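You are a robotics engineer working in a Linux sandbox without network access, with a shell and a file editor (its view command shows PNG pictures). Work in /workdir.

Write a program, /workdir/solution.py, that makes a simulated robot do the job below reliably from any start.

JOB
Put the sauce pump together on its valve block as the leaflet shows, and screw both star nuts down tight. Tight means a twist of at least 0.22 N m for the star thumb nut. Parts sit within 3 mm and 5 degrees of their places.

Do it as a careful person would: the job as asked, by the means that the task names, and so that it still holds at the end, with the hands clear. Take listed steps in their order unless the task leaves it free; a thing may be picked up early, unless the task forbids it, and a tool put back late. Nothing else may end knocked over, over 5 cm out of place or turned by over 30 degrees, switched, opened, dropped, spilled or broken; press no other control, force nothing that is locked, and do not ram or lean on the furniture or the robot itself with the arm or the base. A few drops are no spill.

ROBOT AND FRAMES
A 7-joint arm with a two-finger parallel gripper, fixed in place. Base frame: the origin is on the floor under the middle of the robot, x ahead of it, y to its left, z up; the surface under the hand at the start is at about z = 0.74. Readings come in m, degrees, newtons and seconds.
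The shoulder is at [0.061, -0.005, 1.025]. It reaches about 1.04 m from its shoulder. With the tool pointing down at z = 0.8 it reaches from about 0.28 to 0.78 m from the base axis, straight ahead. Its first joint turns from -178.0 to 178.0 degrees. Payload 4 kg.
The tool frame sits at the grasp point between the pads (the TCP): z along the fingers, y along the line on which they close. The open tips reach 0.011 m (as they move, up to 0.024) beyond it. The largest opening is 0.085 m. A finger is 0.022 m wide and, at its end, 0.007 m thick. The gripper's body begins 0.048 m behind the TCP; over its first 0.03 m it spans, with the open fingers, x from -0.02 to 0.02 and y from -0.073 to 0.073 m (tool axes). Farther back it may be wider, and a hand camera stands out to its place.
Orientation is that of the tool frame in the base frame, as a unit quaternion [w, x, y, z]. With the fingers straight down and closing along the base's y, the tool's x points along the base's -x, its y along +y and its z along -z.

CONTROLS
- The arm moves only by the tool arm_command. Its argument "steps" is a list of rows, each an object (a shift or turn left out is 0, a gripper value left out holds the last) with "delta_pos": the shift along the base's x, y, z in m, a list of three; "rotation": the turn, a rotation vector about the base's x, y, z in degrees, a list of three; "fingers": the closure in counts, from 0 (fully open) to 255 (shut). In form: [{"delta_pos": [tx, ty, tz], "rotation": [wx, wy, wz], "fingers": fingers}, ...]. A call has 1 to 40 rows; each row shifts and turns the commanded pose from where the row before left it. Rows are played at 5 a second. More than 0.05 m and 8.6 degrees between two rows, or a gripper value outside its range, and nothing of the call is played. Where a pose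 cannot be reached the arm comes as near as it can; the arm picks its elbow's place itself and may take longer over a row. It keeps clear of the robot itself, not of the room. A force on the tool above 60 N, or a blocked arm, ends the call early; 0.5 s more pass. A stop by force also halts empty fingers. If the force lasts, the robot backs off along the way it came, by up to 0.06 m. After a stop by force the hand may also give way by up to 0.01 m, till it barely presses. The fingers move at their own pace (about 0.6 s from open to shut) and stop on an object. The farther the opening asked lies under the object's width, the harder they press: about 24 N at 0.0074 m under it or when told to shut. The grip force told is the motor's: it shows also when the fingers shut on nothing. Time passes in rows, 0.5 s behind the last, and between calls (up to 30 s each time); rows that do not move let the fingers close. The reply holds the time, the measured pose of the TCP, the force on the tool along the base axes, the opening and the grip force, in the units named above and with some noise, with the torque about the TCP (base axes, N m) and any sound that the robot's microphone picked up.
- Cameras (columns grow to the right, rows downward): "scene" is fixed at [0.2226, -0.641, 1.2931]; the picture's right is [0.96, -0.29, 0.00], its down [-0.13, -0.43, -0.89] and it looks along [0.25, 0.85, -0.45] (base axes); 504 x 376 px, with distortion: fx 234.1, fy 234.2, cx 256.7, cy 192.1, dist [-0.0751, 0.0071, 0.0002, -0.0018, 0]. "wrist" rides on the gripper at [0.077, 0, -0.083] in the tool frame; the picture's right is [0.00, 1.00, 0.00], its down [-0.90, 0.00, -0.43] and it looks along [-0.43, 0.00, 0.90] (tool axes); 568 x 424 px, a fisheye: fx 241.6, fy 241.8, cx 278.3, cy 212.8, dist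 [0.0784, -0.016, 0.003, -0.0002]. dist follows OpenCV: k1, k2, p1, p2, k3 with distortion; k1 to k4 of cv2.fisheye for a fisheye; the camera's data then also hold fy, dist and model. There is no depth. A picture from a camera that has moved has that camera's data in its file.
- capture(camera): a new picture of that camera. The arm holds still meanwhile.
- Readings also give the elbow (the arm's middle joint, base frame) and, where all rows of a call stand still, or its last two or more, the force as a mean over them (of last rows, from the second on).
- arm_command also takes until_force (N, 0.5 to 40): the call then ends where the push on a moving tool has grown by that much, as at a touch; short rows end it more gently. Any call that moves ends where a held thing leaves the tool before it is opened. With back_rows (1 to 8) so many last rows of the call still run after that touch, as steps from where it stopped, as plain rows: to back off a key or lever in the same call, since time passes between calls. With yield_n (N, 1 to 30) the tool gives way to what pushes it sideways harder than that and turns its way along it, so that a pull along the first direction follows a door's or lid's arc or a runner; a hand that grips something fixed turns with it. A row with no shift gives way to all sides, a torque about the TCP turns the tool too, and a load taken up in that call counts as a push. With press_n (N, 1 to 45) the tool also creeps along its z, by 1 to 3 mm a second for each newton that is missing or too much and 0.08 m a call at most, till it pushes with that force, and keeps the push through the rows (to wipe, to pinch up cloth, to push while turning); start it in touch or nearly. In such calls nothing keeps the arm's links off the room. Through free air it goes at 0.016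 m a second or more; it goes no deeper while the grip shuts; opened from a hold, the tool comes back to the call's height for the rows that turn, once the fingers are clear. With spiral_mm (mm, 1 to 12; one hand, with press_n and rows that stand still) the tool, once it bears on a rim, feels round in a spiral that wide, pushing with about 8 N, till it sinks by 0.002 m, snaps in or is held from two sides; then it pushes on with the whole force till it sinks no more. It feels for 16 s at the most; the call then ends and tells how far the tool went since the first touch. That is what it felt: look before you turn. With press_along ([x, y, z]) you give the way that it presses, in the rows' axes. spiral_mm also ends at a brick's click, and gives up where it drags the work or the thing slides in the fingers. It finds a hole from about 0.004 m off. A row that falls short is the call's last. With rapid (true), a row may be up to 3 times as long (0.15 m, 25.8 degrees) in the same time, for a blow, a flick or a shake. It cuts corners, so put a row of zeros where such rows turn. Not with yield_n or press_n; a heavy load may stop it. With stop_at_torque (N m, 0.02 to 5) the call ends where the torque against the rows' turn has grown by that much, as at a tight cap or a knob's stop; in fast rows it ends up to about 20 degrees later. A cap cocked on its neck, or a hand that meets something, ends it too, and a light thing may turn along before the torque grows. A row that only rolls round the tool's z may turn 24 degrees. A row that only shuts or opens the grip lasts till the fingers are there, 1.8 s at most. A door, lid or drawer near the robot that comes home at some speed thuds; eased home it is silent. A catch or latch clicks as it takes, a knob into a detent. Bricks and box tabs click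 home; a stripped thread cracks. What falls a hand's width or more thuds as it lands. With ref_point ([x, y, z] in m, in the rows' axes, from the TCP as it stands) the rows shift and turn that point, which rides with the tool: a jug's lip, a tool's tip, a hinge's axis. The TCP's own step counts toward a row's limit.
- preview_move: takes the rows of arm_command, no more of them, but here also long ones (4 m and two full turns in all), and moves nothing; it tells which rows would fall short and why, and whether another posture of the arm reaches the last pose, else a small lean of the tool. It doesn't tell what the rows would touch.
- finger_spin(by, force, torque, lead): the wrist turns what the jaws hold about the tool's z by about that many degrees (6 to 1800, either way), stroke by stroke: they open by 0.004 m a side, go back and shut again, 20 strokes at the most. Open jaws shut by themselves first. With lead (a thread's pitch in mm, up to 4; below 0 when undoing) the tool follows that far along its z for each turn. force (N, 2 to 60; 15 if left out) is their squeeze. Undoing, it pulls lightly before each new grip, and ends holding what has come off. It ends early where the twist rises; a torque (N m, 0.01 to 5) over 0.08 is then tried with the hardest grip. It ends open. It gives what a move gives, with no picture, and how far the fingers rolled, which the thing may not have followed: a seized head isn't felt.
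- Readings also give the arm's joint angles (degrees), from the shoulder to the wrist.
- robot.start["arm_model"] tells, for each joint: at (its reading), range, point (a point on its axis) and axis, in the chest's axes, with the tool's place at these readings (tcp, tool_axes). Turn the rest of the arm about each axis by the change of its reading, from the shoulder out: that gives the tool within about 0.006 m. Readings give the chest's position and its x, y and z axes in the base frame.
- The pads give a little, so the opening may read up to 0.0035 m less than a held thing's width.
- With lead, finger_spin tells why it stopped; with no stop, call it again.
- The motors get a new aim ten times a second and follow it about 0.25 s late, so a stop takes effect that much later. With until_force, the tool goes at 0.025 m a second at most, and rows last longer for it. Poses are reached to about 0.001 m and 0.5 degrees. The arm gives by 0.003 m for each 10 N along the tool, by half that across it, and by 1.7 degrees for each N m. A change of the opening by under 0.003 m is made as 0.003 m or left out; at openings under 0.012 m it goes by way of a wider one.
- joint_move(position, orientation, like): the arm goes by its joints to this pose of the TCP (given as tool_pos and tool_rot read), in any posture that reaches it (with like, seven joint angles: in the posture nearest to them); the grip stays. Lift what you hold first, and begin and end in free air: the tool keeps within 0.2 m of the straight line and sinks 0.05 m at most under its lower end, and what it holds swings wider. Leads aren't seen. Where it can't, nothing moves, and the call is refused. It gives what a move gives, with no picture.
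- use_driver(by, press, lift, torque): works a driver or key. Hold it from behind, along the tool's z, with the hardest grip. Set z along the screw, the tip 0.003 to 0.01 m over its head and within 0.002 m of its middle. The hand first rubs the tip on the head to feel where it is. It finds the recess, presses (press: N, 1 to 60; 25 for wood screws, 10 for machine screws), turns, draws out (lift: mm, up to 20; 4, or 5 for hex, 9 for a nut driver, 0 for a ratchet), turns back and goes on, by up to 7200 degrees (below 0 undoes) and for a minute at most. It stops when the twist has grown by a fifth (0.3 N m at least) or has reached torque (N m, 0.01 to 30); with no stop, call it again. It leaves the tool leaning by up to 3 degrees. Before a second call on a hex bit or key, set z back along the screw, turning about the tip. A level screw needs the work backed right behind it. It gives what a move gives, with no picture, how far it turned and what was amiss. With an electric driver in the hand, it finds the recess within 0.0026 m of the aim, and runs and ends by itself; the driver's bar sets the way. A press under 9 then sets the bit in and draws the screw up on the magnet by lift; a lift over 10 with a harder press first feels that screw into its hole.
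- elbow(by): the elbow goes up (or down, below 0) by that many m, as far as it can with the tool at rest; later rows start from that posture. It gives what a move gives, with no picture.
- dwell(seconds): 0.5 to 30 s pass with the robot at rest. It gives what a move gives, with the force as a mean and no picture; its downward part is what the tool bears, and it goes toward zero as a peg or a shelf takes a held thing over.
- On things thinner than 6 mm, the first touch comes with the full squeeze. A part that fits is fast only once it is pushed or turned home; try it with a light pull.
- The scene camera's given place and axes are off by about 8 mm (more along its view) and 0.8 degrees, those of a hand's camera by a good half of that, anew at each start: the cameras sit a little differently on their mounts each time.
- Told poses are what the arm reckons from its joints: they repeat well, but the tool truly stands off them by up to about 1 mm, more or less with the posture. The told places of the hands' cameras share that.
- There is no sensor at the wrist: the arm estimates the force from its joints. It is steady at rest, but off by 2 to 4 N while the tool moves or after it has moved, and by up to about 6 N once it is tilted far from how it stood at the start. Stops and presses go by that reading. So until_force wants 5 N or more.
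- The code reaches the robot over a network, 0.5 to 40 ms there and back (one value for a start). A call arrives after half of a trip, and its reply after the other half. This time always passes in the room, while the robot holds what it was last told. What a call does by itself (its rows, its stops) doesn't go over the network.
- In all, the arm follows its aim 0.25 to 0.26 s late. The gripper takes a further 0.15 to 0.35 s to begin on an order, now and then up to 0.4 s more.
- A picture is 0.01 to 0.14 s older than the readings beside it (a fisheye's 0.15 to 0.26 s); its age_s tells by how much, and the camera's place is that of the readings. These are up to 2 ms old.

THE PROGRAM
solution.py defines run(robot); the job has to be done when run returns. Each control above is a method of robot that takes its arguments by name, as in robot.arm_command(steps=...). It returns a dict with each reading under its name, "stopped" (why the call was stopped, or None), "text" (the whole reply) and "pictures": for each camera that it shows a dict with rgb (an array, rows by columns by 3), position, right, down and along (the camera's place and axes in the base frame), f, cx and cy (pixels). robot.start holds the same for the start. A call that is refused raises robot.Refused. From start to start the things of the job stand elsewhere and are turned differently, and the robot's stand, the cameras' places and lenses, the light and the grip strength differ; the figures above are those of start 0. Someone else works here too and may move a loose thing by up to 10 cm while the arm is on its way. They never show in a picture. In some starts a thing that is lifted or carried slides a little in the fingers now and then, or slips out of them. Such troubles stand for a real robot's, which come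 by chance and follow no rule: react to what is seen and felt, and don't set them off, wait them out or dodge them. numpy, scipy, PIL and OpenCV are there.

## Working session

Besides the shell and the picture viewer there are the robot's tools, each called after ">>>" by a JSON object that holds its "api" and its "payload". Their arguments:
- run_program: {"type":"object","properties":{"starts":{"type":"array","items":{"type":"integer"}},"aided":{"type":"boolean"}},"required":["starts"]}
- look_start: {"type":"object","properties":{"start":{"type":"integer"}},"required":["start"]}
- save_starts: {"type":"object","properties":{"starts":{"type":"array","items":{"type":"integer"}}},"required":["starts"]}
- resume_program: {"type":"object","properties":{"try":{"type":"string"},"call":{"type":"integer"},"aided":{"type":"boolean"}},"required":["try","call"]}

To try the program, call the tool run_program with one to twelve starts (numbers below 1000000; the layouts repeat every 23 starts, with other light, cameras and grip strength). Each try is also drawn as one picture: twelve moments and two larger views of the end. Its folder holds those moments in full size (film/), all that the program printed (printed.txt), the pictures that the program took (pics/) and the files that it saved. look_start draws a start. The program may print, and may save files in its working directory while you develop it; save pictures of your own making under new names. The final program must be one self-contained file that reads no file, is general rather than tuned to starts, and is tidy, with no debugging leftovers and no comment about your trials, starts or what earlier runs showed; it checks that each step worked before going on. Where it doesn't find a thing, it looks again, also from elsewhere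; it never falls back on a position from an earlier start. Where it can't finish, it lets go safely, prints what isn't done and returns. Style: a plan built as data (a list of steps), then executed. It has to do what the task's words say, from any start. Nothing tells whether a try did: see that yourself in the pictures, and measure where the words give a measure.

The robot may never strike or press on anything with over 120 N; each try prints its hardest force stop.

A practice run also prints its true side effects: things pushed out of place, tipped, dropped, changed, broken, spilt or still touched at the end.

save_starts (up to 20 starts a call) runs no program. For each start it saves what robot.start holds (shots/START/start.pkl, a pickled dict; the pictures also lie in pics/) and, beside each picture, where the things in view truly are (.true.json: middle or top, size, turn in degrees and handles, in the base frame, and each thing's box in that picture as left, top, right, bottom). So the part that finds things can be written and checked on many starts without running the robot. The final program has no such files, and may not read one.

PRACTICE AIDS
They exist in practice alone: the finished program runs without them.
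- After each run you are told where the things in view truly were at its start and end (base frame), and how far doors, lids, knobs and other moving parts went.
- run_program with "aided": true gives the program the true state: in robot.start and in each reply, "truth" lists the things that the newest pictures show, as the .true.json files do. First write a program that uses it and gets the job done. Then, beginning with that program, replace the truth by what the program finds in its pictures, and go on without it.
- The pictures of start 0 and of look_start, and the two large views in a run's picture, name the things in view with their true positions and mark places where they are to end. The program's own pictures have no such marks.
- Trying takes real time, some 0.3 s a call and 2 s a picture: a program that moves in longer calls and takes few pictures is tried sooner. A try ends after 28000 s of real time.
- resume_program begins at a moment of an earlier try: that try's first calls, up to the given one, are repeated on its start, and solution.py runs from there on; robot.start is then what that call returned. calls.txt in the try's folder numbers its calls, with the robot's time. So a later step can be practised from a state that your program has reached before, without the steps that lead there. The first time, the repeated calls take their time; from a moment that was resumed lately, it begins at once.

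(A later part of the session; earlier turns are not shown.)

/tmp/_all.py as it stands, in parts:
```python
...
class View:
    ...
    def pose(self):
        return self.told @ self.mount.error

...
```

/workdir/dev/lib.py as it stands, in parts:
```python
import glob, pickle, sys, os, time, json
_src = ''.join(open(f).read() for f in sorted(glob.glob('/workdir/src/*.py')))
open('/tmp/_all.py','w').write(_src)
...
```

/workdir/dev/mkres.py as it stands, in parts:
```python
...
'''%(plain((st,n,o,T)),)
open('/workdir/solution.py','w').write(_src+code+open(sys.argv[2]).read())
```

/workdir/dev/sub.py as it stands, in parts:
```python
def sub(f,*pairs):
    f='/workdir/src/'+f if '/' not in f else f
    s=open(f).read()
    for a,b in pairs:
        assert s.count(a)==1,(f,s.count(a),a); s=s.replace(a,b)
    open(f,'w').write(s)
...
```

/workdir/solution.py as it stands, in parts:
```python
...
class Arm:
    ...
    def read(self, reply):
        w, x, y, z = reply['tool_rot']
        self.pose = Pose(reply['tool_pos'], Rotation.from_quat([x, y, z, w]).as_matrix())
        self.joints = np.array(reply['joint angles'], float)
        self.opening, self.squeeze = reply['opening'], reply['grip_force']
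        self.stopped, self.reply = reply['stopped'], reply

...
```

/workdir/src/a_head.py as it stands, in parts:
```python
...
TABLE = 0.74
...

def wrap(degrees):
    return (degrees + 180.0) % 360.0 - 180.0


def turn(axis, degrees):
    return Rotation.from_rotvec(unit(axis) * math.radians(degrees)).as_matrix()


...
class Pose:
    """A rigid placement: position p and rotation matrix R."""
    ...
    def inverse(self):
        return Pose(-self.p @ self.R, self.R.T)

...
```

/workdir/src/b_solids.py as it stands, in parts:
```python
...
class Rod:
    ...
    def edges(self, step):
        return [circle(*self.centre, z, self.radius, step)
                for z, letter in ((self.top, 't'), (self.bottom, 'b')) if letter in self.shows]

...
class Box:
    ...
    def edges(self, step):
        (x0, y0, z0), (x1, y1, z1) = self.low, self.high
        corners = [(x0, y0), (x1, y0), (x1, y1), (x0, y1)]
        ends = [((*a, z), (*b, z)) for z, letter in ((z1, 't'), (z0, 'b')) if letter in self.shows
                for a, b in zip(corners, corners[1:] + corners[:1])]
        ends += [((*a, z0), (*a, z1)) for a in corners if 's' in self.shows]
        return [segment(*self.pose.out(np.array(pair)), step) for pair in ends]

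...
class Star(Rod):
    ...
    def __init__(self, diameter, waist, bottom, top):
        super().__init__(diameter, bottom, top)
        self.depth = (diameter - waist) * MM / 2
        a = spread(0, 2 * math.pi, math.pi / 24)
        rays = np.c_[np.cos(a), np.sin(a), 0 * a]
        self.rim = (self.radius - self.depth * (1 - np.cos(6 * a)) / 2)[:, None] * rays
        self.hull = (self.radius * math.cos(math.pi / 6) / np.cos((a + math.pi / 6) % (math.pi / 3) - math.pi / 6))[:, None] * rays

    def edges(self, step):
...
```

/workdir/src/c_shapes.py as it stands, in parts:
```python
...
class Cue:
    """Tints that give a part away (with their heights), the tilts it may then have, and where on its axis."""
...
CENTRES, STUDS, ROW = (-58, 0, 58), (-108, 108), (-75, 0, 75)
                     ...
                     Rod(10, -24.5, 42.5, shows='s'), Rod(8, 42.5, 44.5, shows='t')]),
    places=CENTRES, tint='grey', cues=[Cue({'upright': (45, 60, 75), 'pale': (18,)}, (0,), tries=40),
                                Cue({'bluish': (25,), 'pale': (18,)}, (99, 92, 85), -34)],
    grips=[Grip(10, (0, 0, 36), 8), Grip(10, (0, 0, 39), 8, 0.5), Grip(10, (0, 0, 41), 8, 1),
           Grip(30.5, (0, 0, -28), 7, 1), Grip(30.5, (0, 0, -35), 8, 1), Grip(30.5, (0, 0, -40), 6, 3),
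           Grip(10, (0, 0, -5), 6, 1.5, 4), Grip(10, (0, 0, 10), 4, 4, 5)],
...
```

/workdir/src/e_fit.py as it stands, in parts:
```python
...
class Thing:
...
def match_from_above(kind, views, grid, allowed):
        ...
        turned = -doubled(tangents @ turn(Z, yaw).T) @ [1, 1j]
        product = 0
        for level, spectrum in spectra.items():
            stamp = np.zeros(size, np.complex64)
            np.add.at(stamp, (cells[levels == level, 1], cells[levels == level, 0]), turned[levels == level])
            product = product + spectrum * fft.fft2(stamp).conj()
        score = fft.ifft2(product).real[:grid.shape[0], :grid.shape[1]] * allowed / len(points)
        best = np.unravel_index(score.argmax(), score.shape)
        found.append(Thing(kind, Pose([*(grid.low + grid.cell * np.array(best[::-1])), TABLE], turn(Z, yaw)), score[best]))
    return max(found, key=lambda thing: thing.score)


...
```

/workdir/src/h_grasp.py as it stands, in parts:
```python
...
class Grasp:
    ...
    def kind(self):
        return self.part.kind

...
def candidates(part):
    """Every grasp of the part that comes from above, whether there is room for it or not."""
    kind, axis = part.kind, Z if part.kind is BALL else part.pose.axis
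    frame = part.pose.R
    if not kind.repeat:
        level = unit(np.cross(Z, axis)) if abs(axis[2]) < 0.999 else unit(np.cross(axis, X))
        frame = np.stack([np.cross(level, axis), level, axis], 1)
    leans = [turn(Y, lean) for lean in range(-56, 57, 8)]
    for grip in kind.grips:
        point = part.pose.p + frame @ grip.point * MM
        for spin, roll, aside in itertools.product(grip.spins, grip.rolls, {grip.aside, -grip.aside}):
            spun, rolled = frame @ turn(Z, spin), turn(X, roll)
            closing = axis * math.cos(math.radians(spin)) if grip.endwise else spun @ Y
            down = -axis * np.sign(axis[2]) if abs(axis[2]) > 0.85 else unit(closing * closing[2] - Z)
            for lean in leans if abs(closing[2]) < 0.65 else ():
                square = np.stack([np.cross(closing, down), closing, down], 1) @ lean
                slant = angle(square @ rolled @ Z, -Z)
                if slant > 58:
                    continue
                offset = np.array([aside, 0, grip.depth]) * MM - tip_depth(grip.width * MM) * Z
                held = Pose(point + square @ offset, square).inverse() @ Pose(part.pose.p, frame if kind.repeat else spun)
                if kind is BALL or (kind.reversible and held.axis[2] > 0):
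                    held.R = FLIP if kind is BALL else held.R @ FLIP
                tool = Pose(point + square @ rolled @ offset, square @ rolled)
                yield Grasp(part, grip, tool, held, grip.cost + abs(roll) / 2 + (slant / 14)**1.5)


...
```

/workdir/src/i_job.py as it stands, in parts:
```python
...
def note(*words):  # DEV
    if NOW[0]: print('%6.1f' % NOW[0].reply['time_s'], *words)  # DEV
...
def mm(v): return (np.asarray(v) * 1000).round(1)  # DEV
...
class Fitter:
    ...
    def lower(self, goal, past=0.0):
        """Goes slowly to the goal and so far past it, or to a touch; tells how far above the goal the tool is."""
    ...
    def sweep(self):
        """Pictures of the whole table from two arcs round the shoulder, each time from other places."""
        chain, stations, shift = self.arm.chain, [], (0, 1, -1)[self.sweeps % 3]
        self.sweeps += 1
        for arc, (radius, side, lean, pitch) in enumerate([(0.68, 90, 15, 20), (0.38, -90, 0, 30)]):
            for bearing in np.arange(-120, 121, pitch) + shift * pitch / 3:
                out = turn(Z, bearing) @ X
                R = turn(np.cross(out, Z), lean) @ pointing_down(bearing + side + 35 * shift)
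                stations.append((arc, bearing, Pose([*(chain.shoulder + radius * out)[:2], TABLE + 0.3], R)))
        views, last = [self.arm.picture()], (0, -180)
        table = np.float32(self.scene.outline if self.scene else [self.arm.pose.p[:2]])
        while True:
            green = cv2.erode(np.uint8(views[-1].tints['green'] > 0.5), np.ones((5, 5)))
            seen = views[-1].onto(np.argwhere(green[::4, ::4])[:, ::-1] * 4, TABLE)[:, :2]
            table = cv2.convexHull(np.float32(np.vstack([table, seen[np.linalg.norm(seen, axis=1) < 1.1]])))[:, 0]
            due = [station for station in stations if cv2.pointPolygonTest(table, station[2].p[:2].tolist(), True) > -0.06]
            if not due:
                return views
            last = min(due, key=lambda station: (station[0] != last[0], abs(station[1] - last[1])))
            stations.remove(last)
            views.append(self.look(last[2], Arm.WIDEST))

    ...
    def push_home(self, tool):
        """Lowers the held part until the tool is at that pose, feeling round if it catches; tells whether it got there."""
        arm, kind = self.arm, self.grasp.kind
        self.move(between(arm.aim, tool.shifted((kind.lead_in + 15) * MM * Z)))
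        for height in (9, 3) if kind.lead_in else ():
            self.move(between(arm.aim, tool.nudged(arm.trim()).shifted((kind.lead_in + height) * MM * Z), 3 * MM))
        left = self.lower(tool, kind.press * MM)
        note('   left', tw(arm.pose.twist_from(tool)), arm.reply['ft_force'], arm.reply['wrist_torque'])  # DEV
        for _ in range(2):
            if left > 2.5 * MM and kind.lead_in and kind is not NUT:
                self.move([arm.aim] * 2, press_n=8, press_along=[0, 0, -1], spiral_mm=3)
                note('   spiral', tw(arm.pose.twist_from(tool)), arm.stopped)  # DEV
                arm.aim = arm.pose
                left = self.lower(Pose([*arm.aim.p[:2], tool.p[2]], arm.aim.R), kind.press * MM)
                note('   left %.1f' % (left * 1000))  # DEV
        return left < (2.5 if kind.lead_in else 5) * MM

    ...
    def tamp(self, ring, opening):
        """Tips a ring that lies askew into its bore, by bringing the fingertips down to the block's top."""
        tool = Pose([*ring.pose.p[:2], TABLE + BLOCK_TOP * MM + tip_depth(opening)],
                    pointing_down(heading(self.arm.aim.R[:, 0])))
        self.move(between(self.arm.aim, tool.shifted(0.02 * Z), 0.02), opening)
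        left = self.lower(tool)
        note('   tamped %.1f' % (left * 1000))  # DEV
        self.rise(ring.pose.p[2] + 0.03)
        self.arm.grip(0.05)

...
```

```bash
cd /workdir && cat src/f_scene.py
```

```text
# ---------------------------------------------------------------- what stands on the table

class Relief:
    """A map of how high the given things reach over the table."""

    def __init__(self, grid, things, base=None):
        self.grid, self.wide = grid, {}
        heights = np.full(grid.shape, TABLE, np.float32) if base is None else base.heights.copy()
        for skin in (thing.skin for thing in things):
            np.maximum.at(heights, grid.cells(skin), skin[:, 2])
        self.heights = cv2.morphologyEx(heights, cv2.MORPH_CLOSE, np.ones((3, 3)))

    def gap(self, points, margin=0.0):
        """How far the points are above everything within the margin round them."""
        if margin not in self.wide:
            size = 2 * round(abs(margin) / self.grid.cell) + 1
            spread_by = cv2.dilate if margin > 0 else cv2.erode
            form = cv2.MORPH_ELLIPSE if size < 20 else cv2.MORPH_RECT
            self.wide[margin] = spread_by(self.heights, cv2.getStructuringElement(form, (size, size)))
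        return points[..., 2] - self.wide[margin][self.grid.cells(points)]

    def lowered(self, places, points):
        """The places, at the heights where points that ride with them come to rest."""
        return places - Z * self.gap(places[:, None] + points, -2 * MM).min(1)[:, None]


class Scene:
    """The table, its fixtures and the parts, as last seen."""

    def __init__(self, views, mount):
        self.mount, self.block, self.parts = mount, None, []
        coarse = Grid((-1.2, -1.2), (1.3, 1.3), 0.01)
        green = cv2.morphologyEx(np.uint8(tinted(views, 'green', coarse.points(0)) > 0.5), cv2.MORPH_OPEN, None)
        if green.sum() < 1500:
            raise Trouble('the table was not found')
        self.outline = cv2.boxPoints(cv2.minAreaRect(np.float32(coarse.points(0)[green > 0, :2])))
        low, high = self.outline.min(0), self.outline.max(0)
        self.plan, self.fine = Grid(low - 0.03, high + 0.03, 4 * MM), Grid(low - 0.3, high + 0.3, 2 * MM)
        self.find_fixtures(views)

    def on_table(self, points, margin=0.0):
        corners = self.outline - self.outline.mean(0)
        sides = (corners + np.roll(corners, 1, 0)) / 2
        beyond = (points[..., :2] - self.outline.mean(0)) @ unit(sides).T - np.linalg.norm(sides, axis=1)
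        return beyond.max(-1) < -margin

    def find_fixtures(self, views):
        """Finds the boards, the block and the leaflet, and from them how the camera sits."""
        places, mount = self.plan.points(0), None if self.block else self.mount
        inner = self.on_table(places, 0.06)
        boards = match_apart((SEAL_BOARD, PISTON_BOARD), views, self.plan, inner)
        fit(boards, [FLAT] * 2, views, (16, 16, 12, 9, 6, 4), mount=mount)
        found = match_apart((BLOCK, SEAL_BOARD, PISTON_BOARD), views, self.plan, inner)
        fit(found, [FLAT] * 3, views, (6, 4, 3, 2, 2), found, mount)
        covered = cv2.erode(np.uint8(tinted(views, 'green', places) < 0.3), np.ones((19, 19))) > 0
        unexplained = covered & (Relief(self.fine, found).gap(places + MM * Z, 0.02) > 0)
        leaflet = match_from_above(LEAFLET, views, self.plan, unexplained & self.on_table(places, 0.03))
        fit([leaflet], [FLAT], views, (8, 5, 3), found)
        slides = np.arange(-30, 31)[:, None] * MM * leaflet.pose.R[:, 0]
        leaflet.pose = leaflet.pose.shifted(slides[agreement(leaflet, views, found, slides)[0].argmax()])
        if agreement(found[0], views, self.parts)[0][0] < 0.5 and not self.block:
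            raise Trouble('the valve block was not found')
        self.block = self.block or found[0]
        self.fixtures = [self.block, *found[1:], leaflet]
        self.map_ground()

    def calibrate(self, views):
        """Settles the camera's mount and the block's place, given close views of the block as well."""
        fit(self.fixtures[:3], [FLAT] * 3, views, (2, 1.5, 1, 1), self.things, self.mount)
        self.map_ground()

    def map_ground(self):
        self.ground = Relief(self.fine, self.fixtures + self.built)

    @property
    def built(self):
        return [part for part in self.parts if part.seat is not None]

    @property
    def things(self):
        return self.fixtures + [part for part in self.parts if not part.in_hand]

    def loose(self, kinds=PARTS, near=None, within=0.16):
        return [part for part in self.parts if part.kind in kinds and part.seat is None and not part.in_hand
                and (near is None or np.linalg.norm((part.pose.p - near)[:2]) < within + part.shape.reach)]

    def lacking(self, kinds=PARTS):
        return sum(len(kind.places) for kind in kinds) - sum(part.kind in kinds for part in self.parts)

    def seat(self, kind, x):
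        return self.block.pose @ Pose(np.array([x, 0, kind.seat]) * MM)

    def seated(self, kind, x):
        return next((part for part in self.parts if part.kind is kind and part.seat == x), None)

    def forget(self, part):
        self.parts.remove(part)
        self.map_ground()

    def relief(self, without=None):
        return Relief(self.fine, [part for part in self.loose() if part is not without], self.ground)

    def judge(self, part, views, others, lenience=0.0):
        """Scores the part by its outline and its colour; with the wrong colour it keeps the share `lenience`."""
        edges = agreement(part, views, others)[0]
        body = part.pose.out(part.shape.core)
        views = nearest_views(views, body.mean(0), 9, self.fixtures) or views
        in_sight = average(views, [view.clear for view in views], body).sum()
        colour = ramp(tinted(views, part.kind.tint, body).sum() / (in_sight + 0.1), 0.1, 0.5)
        part.score = edges[0] * max(colour, lenience)

    def refine(self, part, views, others, reaches=(4, 3, 2, 1.5)):
        """Fits the part's pose, and lays it flat on what is under it if the pictures allow that."""
        fit([part], [LOOSE], views, reaches, others)
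        self.judge(part, views, others)
        upright = Z * np.sign(part.pose.axis[2] + 0.1) if part.kind is not BALL else part.pose.axis
        level = swing(part.pose.axis, upright) @ part.pose.R
        sink, sink_tilted = (self.ground.lowered(part.pose.p[None], part.shape.skin @ R.T)[0, 2] - part.pose.p[2]
                             for R in (level, part.pose.R))
        would_drop_flat = part.kind is NUT and sink < sink_tilted and angle(part.pose.axis, upright) < 35
        nearly_flat = part.shape.reach * np.linalg.norm(part.pose.axis - upright) < 4.5 * MM
        if (would_drop_flat or nearly_flat) and abs(sink) < 7 * MM:
            sight = unit(sum(unit(part.pose.p - view.pose.p) * view.scale(part.pose.p)**2 for view in views))
            flat = Thing(part.kind, Pose(part.pose.p + sight * sink / sight[2], level))
            fit([flat], [FLAT], views, (2.5, 2, 1.5), others)
            self.judge(flat, views, others)
            if flat.score > part.score - (0.35 if would_drop_flat else 0.15 if abs(sink) < 3 * MM else 0.04):
                part.pose, part.score = flat.pose, flat.score

    def shows(self, part, views, lenience=0.0):
        """The part where the views show it within a few mm of its last place, or None if they show too little."""
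        shifts = Grid((-5 * MM, -5 * MM), (5 * MM, 5 * MM), MM).points(-TABLE).reshape(-1, 3)
        others = [thing for thing in self.things if thing is not part]
        scores, seen = agreement(part, views, others, shifts)
        if seen < 40 or not nearest_views(views, part.pose.p, 1):
            return None
        found = Thing(part.kind, part.pose.shifted(shifts[scores.argmax()]))
        found.views = nearest_views([*part.views, *views], found.pose.p + 5 * MM * Z, 4, [self.block]) or views
        self.refine(found, found.views, others, (3, 2, 1.5))
        self.judge(found, views, others, lenience)
        return found

    def sighting(self, part, views):
        """The part as the views show it in or next to its seat."""
        others = [thing for thing in self.things if thing is not part]
        seen = Thing(part.kind, part.pose)
        if part.kind is NUT:
            tries = [Thing(NUT, part.pose @ Pose(lift * MM * Z, turn(Z, spin)))
                     for spin in range(0, 60, 6) for lift in (0, 3, 6)]
            seen = max(tries, key=lambda nut: agreement(nut, views, others)[0][0])
        leeway = ((0.2, 0.2, 3), (0.2, 0.2, 5)) if part.kind is NUT else ((1.5, 1.5, 0.3), (0.3, 0.3, 0.5))
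        fit([seen], [latitude(*leeway)], views, (2.5, 2, 1.5, 1), others)
        self.judge(seen, views, others, {PISTON: 1.0, CYLINDER: 0.6, NUT: 0.6}.get(part.kind, 0.0))
        note('   sighting %.2f %.0f' % (seen.score, agreement(seen, views, others)[1]), tw(seen.pose.twist_from(part.pose)), true(part.kind, part.pose))  # DEV
        return seen

    def search(self, kind, cue, seed, views):
        """The part of this kind that best explains the pictures round the seed."""
        shape = kind.shape
        shifts = Grid((-1, -1), (1, 1), 0.25).points(-TABLE).reshape(-1, 3) * (0.008 + shape.reach / 10)
        nearby = [thing for thing in self.things
                  if np.linalg.norm(thing.pose.p - seed) < 0.1 + shape.reach + thing.shape.reach]
        found = []
        for tilt in cue.tilts:
            tries = []
            for yaw in np.arange(0, 360 if tilt % 180 else kind.repeat or 1, math.degrees(6 * MM / shape.reach)):
                R = turn(Z, yaw) @ turn(Y, tilt)
                places = self.ground.lowered(seed + shifts - R[:, 2] * cue.along * MM, shape.specks @ R.T)
                tries.append((R, places, tinted(views, kind.tint, places[:, None] + shape.core @ R.T).mean(1)))
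            least = max(colour.max() for _, _, colour in tries) - 0.12
            best = []
            for R, places, colour in tries:
                if colour.max() >= least:
                    middle = np.median(places, 0)
                    score = colour + agreement(Thing(kind, Pose(middle, R)), views, (), places - middle)[0]
                    best.append(Thing(kind, Pose(places[score.argmax()], R), score.max()))
            found.append(max(best, key=lambda part: part.score))
            found[-1].views = views
            self.refine(found[-1], views, nearby)
        return max(found, key=lambda part: part.score)

    def find(self, kind, views, count, near=None):
        """Up to count parts of the kind that aren't on the list yet, anywhere or near a place."""
        places, relief = self.plan.points(0), self.relief()
        allowed = self.on_table(places) & (np.linalg.norm(places[..., :2], axis=2) < 1.05)
        if near is not None:
            allowed &= np.linalg.norm((places - near)[..., :2], axis=2) < 0.17
            on_block = np.all(np.abs(self.block.pose.into(places)[..., :2]) < BLOCK.shape.solids[0].high[:2], 2)
            places[on_block, 2] -= self.ground.gap(places[on_block], 8 * MM) + 4 * MM
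        seeds = []
        for cue in kind.cues:
            shown = np.float32(allowed & (relief.gap(places + 0.022 * Z, 4 * MM) > 0))
            for tint, heights in cue.tints.items():
                shown[allowed] *= np.mean([tinted(views, tint, places[allowed] + h * MM * Z) for h in heights], 0)
            shown = blur(shown, (3 * MM if kind is PISTON else 0.6 * kind.shape.reach) / self.plan.cell)
            peaks = places[self.plan.cells(self.plan.peaks(shown, 0.015, 0.05)[:cue.tries])]
            seeds += [(rank, cue, seed) for rank, seed in enumerate(peaks)]
        found, least = [], 0.3 if near is None else 0.45
        for _, cue, seed in sorted(seeds, key=lambda entry: entry[0] / entry[1].tries):
            if sum(part.score > 0.6 for part in found) >= count:
                break
            showing = nearest_views(views, seed + 0.025 * Z, 5, self.fixtures)
            if len(showing) < min(2, len(views)):
                continue
            part = self.search(kind, cue, seed, showing)
            if part.score > least and (relief.gap(part.pose.out(part.shape.core)) < -MM).mean() < 0.4:
                twins = [other for other in found if np.linalg.norm(other.pose.p - part.pose.p) < 0.02]
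                found = [other for other in found if other not in twins]
                found.append(max(twins + [part], key=lambda part: part.score))
        return sorted(found, key=lambda part: -part.score)[:count]

    def complete(self, views, near=None):
        """Adds to the list what the views show of the parts that it lacks, be they loose or fallen into a seat."""
        empty = [(kind, x) for kind in LEAFLET_ORDER for x in kind.places if not self.seated(kind, x)]
        for kind, x in empty if near is not None else ():
            part = Thing(kind, self.seat(kind, x), seat=x)
            if kind is empty[0][0] and self.lacking([kind]) and np.linalg.norm((part.pose.p - near)[:2]) < 0.13:
                if self.sighting(part, views).score > max(kind.sure, 0.5):
                    self.parts.append(part)
                    self.map_ground()
        for kind in PARTS:
            while self.lacking([kind]) and (found := self.find(kind, views, self.lacking([kind]), near)):
                self.parts += [part for part in found if part.score > 0.45] or found[:1]
```

```bash
cd /workdir && cat dev/sub.py && cat > dev/final.py <<'EOF'
import re,glob,ast,sys
src=''.join(open(f).read() for f in sorted(glob.glob('/workdir/src/*.py')))
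src='\n'.join(l for l in src.split('\n') if not l.endswith('# DEV'))
src=re.sub(r'\n{4,}','\n\n\n',src)
src=re.sub(r'(# -{20,} .*)\n\n\n',r'\1\n\n',src).rstrip()+'\n'
out=sys.argv[1] if len(sys.argv)>1 else '/workdir/solution.py'
open(out,'w').write(src)
t=ast.parse(src)
for i,l in enumerate(src.split('\n'),1):
    if len(l)>120: print('long',i,len(l),l[:80])
loads={n.id for n in ast.walk(t) if isinstance(n,ast.Name) and isinstance(n.ctx,ast.Load)}|{n.attr for n in ast.walk(t) if isinstance(n,ast.Attribute) and isinstance(n.ctx,ast.Load)}
for n in ast.walk(t):
    if isinstance(n,(ast.FunctionDef,ast.ClassDef)) and n.name not in loads and not n.name.startswith('__'): print('unused def',n.name)
    if isinstance(n,ast.Attribute) and isinstance(n.ctx,ast.Store) and n.attr not in loads: print('unused attr',n.attr,n.lineno)
    if isinstance(n,(ast.Import,ast.ImportFrom)):
        for a in n.names:
            if (a.asname or a.name) not in loads: print('unused import',a.name)
    if isinstance(n,ast.FunctionDef):
        l={m.id for m in ast.walk(n) if isinstance(m,ast.Name) and isinstance(m.ctx,ast.Load)}
        for m in ast.walk(n):
            if isinstance(m,ast.Name) and isinstance(m.ctx,ast.Store) and m.id not in l and m.id!='_': print('unused var',n.name,m.id)
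        for a in n.args.args:
            if a.arg not in l and a.arg!='self': print('unused arg',n.name,a.arg)
    if isinstance(n,ast.ClassDef):
        for m in n.body:
            if isinstance(m,ast.AnnAssign) and m.target.id not in loads: print('unused field',n.name,m.target.id)
for n in t.body:
    if isinstance(n,ast.Assign):
        for m in ast.walk(n):
            if isinstance(m,ast.Name) and isinstance(m.ctx,ast.Store) and m.id not in loads: print('unused global',m.id)
import builtins
stores={n.id for n in ast.walk(t) if isinstance(n,ast.Name) and isinstance(n.ctx,ast.Store)}|{a.arg for n in ast.walk(t) if isinstance(n,ast.arguments) for a in n.args+([n.vararg] if n.vararg else [])+([n.kwarg] if n.kwarg else [])}|{n.name for n in ast.walk(t) if isinstance(n,(ast.FunctionDef,ast.ClassDef,ast.ExceptHandler))}|{(a.asname or a.name) for n in ast.walk(t) if isinstance(n,(ast.Import,ast.ImportFrom)) for a in n.names}
print('undefined',{n.id for n in ast.walk(t) if isinstance(n,ast.Name)}-stores-set(dir(builtins)))
print(len(src.split('\n')),'lines')
EOF
python3 dev/final.py /tmp/final.py; head -20 /tmp/final.py; grep -n "the work" -A6 /tmp/final.py
```

```text
def sub(f,*pairs):
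    f='/workdir/src/'+f if '/' not in f else f
    s=open(f).read()
    for a,b in pairs:
        assert s.count(a)==1,(f,s.count(a),a); s=s.replace(a,b)
    open(f,'w').write(s)
def between_(f,a,b,new):
    f='/workdir/src/'+f if '/' not in f else f
    s=open(f).read(); i=s.index(a); j=s.index(b,i) if b else len(s)
    open(f,'w').write(s[:i]+new+s[j:])
long 211 131         self.hull = (self.radius * math.cos(math.pi / 6) / np.cos((a + math.pi /
long 791 123         found.append(Thing(kind, Pose([*(grid.low + grid.cell * np.array(best[::
long 1274 122                 held = Pose(point + square @ offset, square).inverse() @ Pose(pa
long 1563 123             due = [station for station in stations if cv2.pointPolygonTest(table
long 1744 123         """Lowers the held part until the tool is at that pose, feeling round if
unused def wrap
unused def run
unused arg flanks eye
unused arg flanks step
unused arg edges step
unused arg edges step
unused var tamp left
undefined set()
1958 lines
import itertools
import math
from dataclasses import dataclass
from functools import cached_property, lru_cache

import cv2
import numpy as np
from scipy import fft
from scipy.spatial.transform import Rotation

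MM = 0.001
X, Y, Z = np.eye(3)
TABLE = 0.74


class Trouble(Exception):
    """A step did not go as planned; `place` is where to look for what went wrong."""

    def __init__(self, what, place=None):
        super().__init__(what)
1450:# ---------------------------------------------------------------- the work
1451-
1452-class Fitter:
1453-    """Finds, fetches and fits the parts."""
1454-
1455-    def __init__(self, robot):
1456-        self.arm = Arm(robot)
```

```bash
cd /workdir && grep -n "wrap(" dev/*.py | head -5; python3 - <<'EOF'
exec(open('dev/sub.py').read())
sub('a_head.py',('import itertools\nimport math','''"""Puts the sauce pump together on its valve block and screws both star nuts tight.

The hand camera sweeps the table, and the shapes of the block and the parts are fitted to the pictures' edges.
Each part is watched on the way to it, in the fingers and in its seat; one that has gone is looked for again.
"""
import itertools
import math'''),
('''def wrap(degrees):
    return (degrees + 180.0) % 360.0 - 180.0


''',''))
sub('b_solids.py',('''        self.hull = (self.radius * math.cos(math.pi / 6) / np.cos((a + math.pi / 6) % (math.pi / 3) - math.pi / 6))[:, None] * rays
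''','''        off_flat = (a + math.pi / 6) % (math.pi / 3) - math.pi / 6
        self.hull = (self.radius * math.cos(math.pi / 6) / np.cos(off_flat))[:, None] * rays
'''))
sub('e_fit.py',('''        found.append(Thing(kind, Pose([*(grid.low + grid.cell * np.array(best[::-1])), TABLE], turn(Z, yaw)), score[best]))
''','''        place = grid.low + grid.cell * np.array(best[::-1])
        found.append(Thing(kind, Pose([*place, TABLE], turn(Z, yaw)), score[best]))
'''))
sub('h_grasp.py',('''                held = Pose(point + square @ offset, square).inverse() @ Pose(part.pose.p, frame if kind.repeat else spun)
''','''                taken = Pose(part.pose.p, frame if kind.repeat else spun)
                held = Pose(point + square @ offset, square).inverse() @ taken
'''))
sub('c_shapes.py',('''    places=CENTRES, tint='grey', cues=[Cue({'upright': (45, 60, 75), 'pale': (18,)}, (0,), tries=40),
                                Cue({'bluish': (25,), 'pale': (18,)}, (99, 92, 85), -34)],
''','''    places=CENTRES, tint='grey',
    cues=[Cue({'upright': (45, 60, 75), 'pale': (18,)}, (0,), tries=40),
          Cue({'bluish': (25,), 'pale': (18,)}, (99, 92, 85), -34)],
'''))
sub('i_job.py',('''            due = [station for station in stations if cv2.pointPolygonTest(table, station[2].p[:2].tolist(), True) > -0.06]
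''','''            due = [station for station in stations
                   if cv2.pointPolygonTest(table, station[2].p[:2].tolist(), True) > -0.06]
'''),
('"""Lowers the held part until the tool is at that pose, feeling round if it catches; tells whether it got there."""','"""Lowers the held part till the tool is at that pose, feeling round if it catches; False if it stays high."""'),
('''        left = self.lower(tool)
        note('   tamped %.1f' % (left * 1000))  # DEV
''','''        self.lower(tool)
        note('   tamped', mm(self.arm.pose.p - tool.p))  # DEV
'''))
EOF
python3 dev/final.py /tmp/final.py; dev/build.sh; cat dev/test_plan.py | head -30
```

```text
dev/kin0.py:4:def wrap(a):
dev/kin0.py:70:        if fresh: q = wrap(q)
dev/sol_019.py:31:def wrap(degrees):
unused def run
unused arg flanks eye
unused arg flanks step
unused arg edges step
unused arg edges step
undefined set()
1964 lines
exec(open('/workdir/dev/lib.py').read())
cv2.setNumThreads(1)
class R:
    def __init__(s,st): s.start=st
SEQ=[(k,x) for k in (BALL,RING,CYLINDER,PISTON) for x in CENTRES]+[(YOKE,0)]+[(NUT,x) for x in STUDS]
for s in map(int,sys.argv[1:]):
    sc,V=cached_scene(s); arm=Arm(R(records(surveydir(s))[0][2])); out=''; t0=time.time()
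    for kind,x in SEQ:
        seat=sc.block.pose@Pose([x*MM,0,kind.seat*MM])
        for it in range(4):
            loose=[p for p in sc.parts if p.kind is kind and p.seat is None]
            G=[(Planner(arm,sc,p),p) for p in loose]; G=[(pl.grasp(seat),pl) for pl,p in G]
            ok=[g for g in G if g[0]]
            if not ok:
                p=loose[0]; out+='\n   NONE %s %s tilt %.0f'%(kind.name,p.pose.p.round(3),angle(p.pose.axis,Z)); p.pose=seat; p.seat=x; sc.map_ground(); break
            g,pl=min(ok,key=lambda g:g[0].cost); p=g.part; pc=pl.seating(g,seat)
            r=np.hypot(*(p.pose.p-arm.chain.shoulder)[:2])
            d='%s r%.2f tilt%.0f cost %.1f slant %.0f grip %d open %.0f crowd %.1f'%(kind.name.split()[-1],r,angle(p.pose.axis,Z),g.cost,angle(g.tool.axis,-Z),kind.grips.index(g.grip),g.opening*1000,pl.room_to_take(g))
            if pc.goal is not None:
                if g.cost>6 or it: out+='\n   '+d+' seat %.1f'%pc.cost
                p.pose=pc.goal; p.seat=x; sc.map_ground(); break
            pc=pl.staging(g,True); up=True
            if pc.goal is None: pc=pl.staging(g,False); up=False
            out+='\n   '+d+' STAGE %s %.1f at %s'%(up,pc.cost,pc.goal.p.round(2)); p.pose=pc.goal
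            if not up and kind is PISTON:
                R_=turn(np.cross(Z,p.pose.axis),9)@p.pose.R; p.pose=Pose(sc.ground.lowered(p.pose.p[None],p.shape.specks@R_.T)[0],R_)
    print(s,s%23,'%.0fs'%(time.time()-t0),out,flush=True)
```

>>> {"api": "run_program", "payload": {"starts": [69,70,73,74,76,77,81], "aided": true}}

```text
start 69: the program ran to its end; ended at 844 s after 337 calls; force stops 0; side effects: none; picture: runs/025_start69/film.png
truly, at the start (base frame, m): valve ball middle [0.419, 0.414, 0.751], turned 83.0 degrees; seal ring middle [0.621, 0.507, 0.76], turned 87.0 degrees; pump cylinder middle [0.429, 0.256, 0.775], turned -104.0 degrees; piston middle [0.481, 0.0, 0.784], turned 176.0 degrees; valve ball middle [0.494, 0.343, 0.759], turned 117.0 degrees; seal ring middle [0.616, 0.432, 0.76], turned 87.0 degrees; pump cylinder middle [0.515, 0.204, 0.775], turned -122.0 degrees; piston middle [0.531, 0.077, 0.784], turned -159.0 degrees; valve ball middle [0.757, 0.164, 0.751], turned 42.0 degrees; seal ring middle [0.612, 0.357, 0.76], turned 87.0 degrees; pump cylinder middle [0.746, 0.242, 0.775], turned 21.0 degrees; piston middle [0.813, -0.115, 0.784], turned -96.0 degrees; yoke bar middle [0.527, -0.19, 0.765], turned -88.0 degrees; star thumb nut middle [0.729, -0.055, 0.75], turned 40.0 degrees; star thumb nut middle [0.431, -0.32, 0.758], turned -137.0 degrees; piston drain board middle [0.542, -0.189, 0.75], turned -88.0 degrees
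truly, at the end (base frame, m): pump cylinder middle [0.646, 0.119, 0.833], turned -135.0 degrees; piston middle [0.646, 0.119, 0.842], turned -169.0 degrees; pump cylinder middle [0.645, 0.061, 0.833], turned -167.0 degrees; piston middle [0.646, 0.061, 0.842], turned -159.0 degrees; pump cylinder middle [0.645, 0.178, 0.833], turned -40.0 degrees; piston middle [0.645, 0.179, 0.842], turned -66.0 degrees; yoke bar middle [0.645, 0.12, 0.875], turned -90.0 degrees; star thumb nut middle [0.645, 0.228, 0.892], turned 62.0 degrees; star thumb nut middle [0.645, 0.012, 0.892], turned -156.0 degrees; seal drain board middle [0.628, 0.431, 0.749], turned -93.0 degrees; leaflet middle [0.965, 0.041, 0.873], turned -90.0 degrees

start 70: the program ran to its end; ended at 900 s after 353 calls; force stops 0; side effects: none; picture: runs/025_start70/film.png
truly, at the start (base frame, m): valve ball middle [0.393, 0.704, 0.751], turned -42.0 degrees; seal ring middle [0.211, 0.557, 0.76], turned 135.0 degrees; pump cylinder middle [0.329, 0.279, 0.775], turned -136.0 degrees; piston middle [0.472, 0.061, 0.784], turned -47.0 degrees; valve ball middle [0.162, 0.64, 0.751], turned -54.0 degrees; seal ring middle [0.264, 0.504, 0.76], turned 135.0 degrees; pump cylinder middle [0.261, 0.265, 0.775], turned 141.0 degrees; piston middle [0.44, 0.231, 0.784], turned -177.0 degrees; valve ball middle [0.083, 0.471, 0.751], turned -45.0 degrees; seal ring middle [0.317, 0.451, 0.76], turned 135.0 degrees; pump cylinder middle [0.436, 0.132, 0.775], turned 127.0 degrees; piston middle [0.825, 0.141, 0.792], turned 143.0 degrees; yoke bar middle [0.82, 0.002, 0.755], turned -170.0 degrees; star thumb nut middle [0.694, 0.207, 0.758], turned -124.0 degrees; star thumb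 nut middle [0.566, 0.007, 0.75], turned -13.0 degrees; seal drain board middle [0.272, 0.513, 0.749], turned -45.0 degrees
truly, at the end (base frame, m): piston middle [0.555, 0.287, 0.842], turned -17.0 degrees; piston middle [0.514, 0.328, 0.842], turned -178.0 degrees; piston middle [0.473, 0.37, 0.842], turned 172.0 degrees; yoke bar middle [0.513, 0.329, 0.875], turned -45.0 degrees; star thumb nut middle [0.436, 0.405, 0.892], turned -90.0 degrees; star thumb nut middle [0.589, 0.252, 0.892], turned -63.0 degrees; seal drain board middle [0.272, 0.513, 0.749], turned -45.0 degrees; leaflet middle [0.65, 0.594, 0.873], turned -33.0 degrees

start 73: the program ran to its end; ended at 957 s after 377 calls; force stops 0; side effects: none; picture: runs/025_start73/film.png
truly, at the start (base frame, m): valve ball middle [0.365, 0.495, 0.751], turned 92.0 degrees; seal ring middle [0.621, 0.541, 0.76], turned 68.0 degrees; pump cylinder middle [0.739, 0.227, 0.775], turned -58.0 degrees; piston middle [0.392, -0.168, 0.751], turned -100.0 degrees; valve ball middle [0.381, 0.324, 0.751], turned -108.0 degrees; seal ring middle [0.593, 0.471, 0.76], turned 68.0 degrees; pump cylinder middle [0.495, 0.156, 0.775], turned -67.0 degrees; piston middle [0.719, -0.171, 0.792], turned 128.0 degrees; valve ball middle [0.455, 0.215, 0.751], turned -111.0 degrees; seal ring middle [0.564, 0.402, 0.76], turned 68.0 degrees; pump cylinder middle [0.502, 0.04, 0.775], turned -133.0 degrees; piston middle [0.408, -0.023, 0.784], turned -19.0 degrees; yoke bar middle [0.624, -0.058, 0.751], turned 171.0 degrees; star thumb nut middle [0.62, -0.245, 0.758], turned 172.0 degrees; star thumb nut middle [0.437, 0.131, 0.75], turned 83.0 degrees
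truly, at the end (base frame, m): pump cylinder middle [0.596, 0.179, 0.833], turned -43.0 degrees; piston middle [0.596, 0.179, 0.843], turned 27.0 degrees; pump cylinder middle [0.595, 0.121, 0.833], turned -68.0 degrees; piston middle [0.596, 0.121, 0.842], turned 157.0 degrees; pump cylinder middle [0.596, 0.063, 0.833], turned -133.0 degrees; piston middle [0.596, 0.063, 0.842], turned -4.0 degrees; yoke bar middle [0.596, 0.12, 0.875], turned -90.0 degrees; star thumb nut middle [0.595, 0.012, 0.892], turned 121.0 degrees; star thumb nut middle [0.595, 0.228, 0.892], turned 116.0 degrees; seal drain board middle [0.604, 0.467, 0.749], turned -112.0 degrees; leaflet middle [0.909, 0.13, 0.873], turned -87.0 degrees

start 74: the program ran to its end; ended at 871 s after 349 calls; force stops 0; side effects: none; picture: runs/025_start74/film.png
truly, at the start (base frame, m): valve ball middle [0.801, 0.438, 0.751], turned -139.0 degrees; seal ring middle [0.543, 0.445, 0.76], turned 90.0 degrees; pump cylinder middle [0.665, 0.398, 0.783], turned -16.0 degrees; piston middle [0.459, 0.129, 0.784], turned 159.0 degrees; valve ball middle [0.684, 0.187, 0.751], turned 81.0 degrees; seal ring middle [0.543, 0.37, 0.76], turned 90.0 degrees; pump cylinder middle [0.759, 0.203, 0.775], turned -147.0 degrees; piston middle [0.381, 0.011, 0.784], turned 67.0 degrees; valve ball middle [0.479, -0.019, 0.751], turned -139.0 degrees; seal ring middle [0.543, 0.295, 0.76], turned 90.0 degrees; pump cylinder middle [0.38, 0.401, 0.775], turned -125.0 degrees; piston middle [0.694, 0.133, 0.784], turned -121.0 degrees; yoke bar middle [0.55, -0.104, 0.752], turned -171.0 degrees; star thumb nut middle [0.449, -0.285, 0.758], turned 149.0 degrees; star thumb nut middle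 [0.526, -0.386, 0.758], turned -79.0 degrees
truly, at the end (base frame, m): pump cylinder middle [0.595, 0.127, 0.833], turned -16.0 degrees; piston middle [0.596, 0.011, 0.842], turned 145.0 degrees; pump cylinder middle [0.595, 0.07, 0.833], turned -118.0 degrees; piston middle [0.596, 0.127, 0.842], turned 82.0 degrees; pump cylinder middle [0.595, 0.012, 0.833], turned 174.0 degrees; piston middle [0.595, 0.069, 0.842], turned -121.0 degrees; yoke bar middle [0.595, 0.07, 0.875], turned -90.0 degrees; star thumb nut middle [0.595, 0.178, 0.892], turned -150.0 degrees; star thumb nut middle [0.595, -0.038, 0.892], turned -122.0 degrees; seal drain board middle [0.555, 0.37, 0.749], turned -90.0 degrees; leaflet middle [0.906, 0.132, 0.873], turned -91.0 degrees

start 76: the program ran to its end; ended at 966 s after 377 calls; force stops 0; side effects: none; picture: runs/025_start76/film.png
truly, at the start (base frame, m): valve ball middle [0.723, -0.394, 0.751], turned -179.0 degrees; seal ring middle [0.59, -0.447, 0.76], turned 7.0 degrees; pump cylinder middle [0.576, -0.265, 0.76], turned 174.0 degrees; piston middle [0.174, -0.56, 0.784], turned 166.0 degrees; valve ball middle [0.474, -0.415, 0.759], turned 173.0 degrees; seal ring middle [0.515, -0.455, 0.76], turned 7.0 degrees; pump cylinder middle [0.374, -0.476, 0.779], turned 108.0 degrees; piston middle [-0.179, -0.655, 0.784], turned 139.0 degrees; valve ball middle [0.336, -0.383, 0.751], turned -120.0 degrees; seal ring middle [0.441, -0.464, 0.76], turned 7.0 degrees; pump cylinder middle [0.441, -0.655, 0.759], turned 9.0 degrees; piston middle [-0.185, -0.271, 0.784], turned 54.0 degrees; yoke bar middle [0.147, -0.346, 0.751], turned -175.0 degrees; star thumb nut middle [0.079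, -0.583, 0.75], turned 102.0 degrees; star thumb nut middle [0.131, -0.432, 0.75], turned -77.0 degrees
truly, at the end (base frame, m): piston middle [0.221, -0.496, 0.842], turned 166.0 degrees; pump cylinder middle [0.162, -0.495, 0.833], turned 117.0 degrees; piston middle [0.278, -0.496, 0.842], turned -176.0 degrees; pump cylinder middle [0.221, -0.496, 0.833], turned -165.0 degrees; piston middle [0.162, -0.495, 0.842], turned 113.0 degrees; yoke bar middle [0.22, -0.495, 0.875], turned 180.0 degrees; star thumb nut middle [0.112, -0.495, 0.892], turned 33.0 degrees; star thumb nut middle [0.328, -0.495, 0.892], turned -137.0 degrees; seal drain board middle [0.517, -0.467, 0.749], turned -173.0 degrees; leaflet middle [0.157, -0.788, 0.873], turned -179.0 degrees

start 77: the program ran to its end; ended at 858 s after 347 calls; force stops 0; side effects: none; picture: runs/025_start77/film.png
truly, at the start (base frame, m): valve ball middle [0.429, 0.188, 0.751], turned -100.0 degrees; seal ring middle [0.493, 0.545, 0.76], turned 90.0 degrees; pump cylinder middle [0.562, 0.666, 0.775], turned 29.0 degrees; piston middle [0.377, 0.212, 0.784], turned 42.0 degrees; seal ring middle [0.493, 0.47, 0.76], turned 90.0 degrees; pump cylinder middle [0.747, 0.5, 0.775], turned -52.0 degrees; piston middle [0.485, -0.082, 0.792], turned -33.0 degrees; valve ball middle [0.691, 0.248, 0.751], turned 137.0 degrees; seal ring middle [0.493, 0.395, 0.76], turned 90.0 degrees; pump cylinder middle [0.341, 0.341, 0.775], turned -80.0 degrees; piston middle [0.68, -0.013, 0.784], turned 37.0 degrees; yoke bar middle [0.385, -0.233, 0.762], turned 163.0 degrees; star thumb nut middle [0.679, 0.133, 0.75], turned -157.0 degrees; star thumb nut middle [0.351, 0.028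, 0.75], turned 179.0 degrees; seal drain board middle [0.505, 0.47, 0.749], turned -90.0 degrees
truly, at the end (base frame, m): pump cylinder middle [0.545, 0.171, 0.833], turned -61.0 degrees; piston middle [0.545, 0.228, 0.842], turned 20.0 degrees; pump cylinder middle [0.545, 0.229, 0.833], turned 9.0 degrees; piston middle [0.545, 0.171, 0.842], turned -7.0 degrees; pump cylinder middle [0.545, 0.112, 0.833], turned -106.0 degrees; piston middle [0.545, 0.112, 0.842], turned 52.0 degrees; yoke bar middle [0.545, 0.17, 0.875], turned -90.0 degrees; star thumb nut middle [0.545, 0.062, 0.892], turned 125.0 degrees; star thumb nut middle [0.545, 0.278, 0.892], turned -165.0 degrees; seal drain board middle [0.505, 0.47, 0.749], turned -90.0 degrees; leaflet middle [0.835, 0.17, 0.873], turned -93.0 degrees

start 81: the program ran to its end; ended at 1091 s after 441 calls; force stops 0; side effects: none; picture: runs/025_start81/film.png
truly, at the start (base frame, m): valve ball middle [0.615, 0.412, 0.759], turned -33.0 degrees; seal ring middle [0.519, 0.49, 0.76], turned 74.0 degrees; pump cylinder middle [0.636, 0.075, 0.775], turned 67.0 degrees; piston middle [0.652, -0.035, 0.784], turned 148.0 degrees; valve ball middle [0.452, 0.471, 0.759], turned 12.0 degrees; seal ring middle [0.499, 0.418, 0.76], turned 74.0 degrees; pump cylinder middle [0.573, 0.586, 0.759], turned -20.0 degrees; piston middle [0.405, -0.247, 0.792], turned -173.0 degrees; valve ball middle [0.657, 0.163, 0.751], turned -115.0 degrees; seal ring middle [0.479, 0.346, 0.76], turned 74.0 degrees; pump cylinder middle [0.428, 0.21, 0.775], turned -119.0 degrees; piston middle [0.497, -0.036, 0.758], turned 172.0 degrees; yoke bar middle [0.401, 0.061, 0.747], turned 134.0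 degrees; star thumb nut middle [0.574, -0.388, 0.755], turned 0.0 degrees; star thumb nut middle [0.332, -0.225, 0.75], turned -124.0 degrees
truly, at the end (base frame, m): pump cylinder middle [0.544, 0.013, 0.833], turned 52.0 degrees; piston middle [0.544, 0.013, 0.842], turned 147.0 degrees; pump cylinder middle [0.545, 0.127, 0.833], turned 45.0 degrees; piston middle [0.544, 0.07, 0.842], turned -128.0 degrees; pump cylinder middle [0.544, 0.07, 0.833], turned -148.0 degrees; piston middle [0.546, 0.127, 0.843], turned 145.0 degrees; yoke bar middle [0.546, 0.07, 0.875], turned 90.0 degrees; star thumb nut middle [0.545, 0.178, 0.892], turned 157.0 degrees; star thumb nut middle [0.545, -0.038, 0.892], turned -165.0 degrees; seal drain board middle [0.51, 0.415, 0.749], turned -106.0 degrees; leaflet middle [0.834, -0.016, 0.873], turned -94.0 degrees
```

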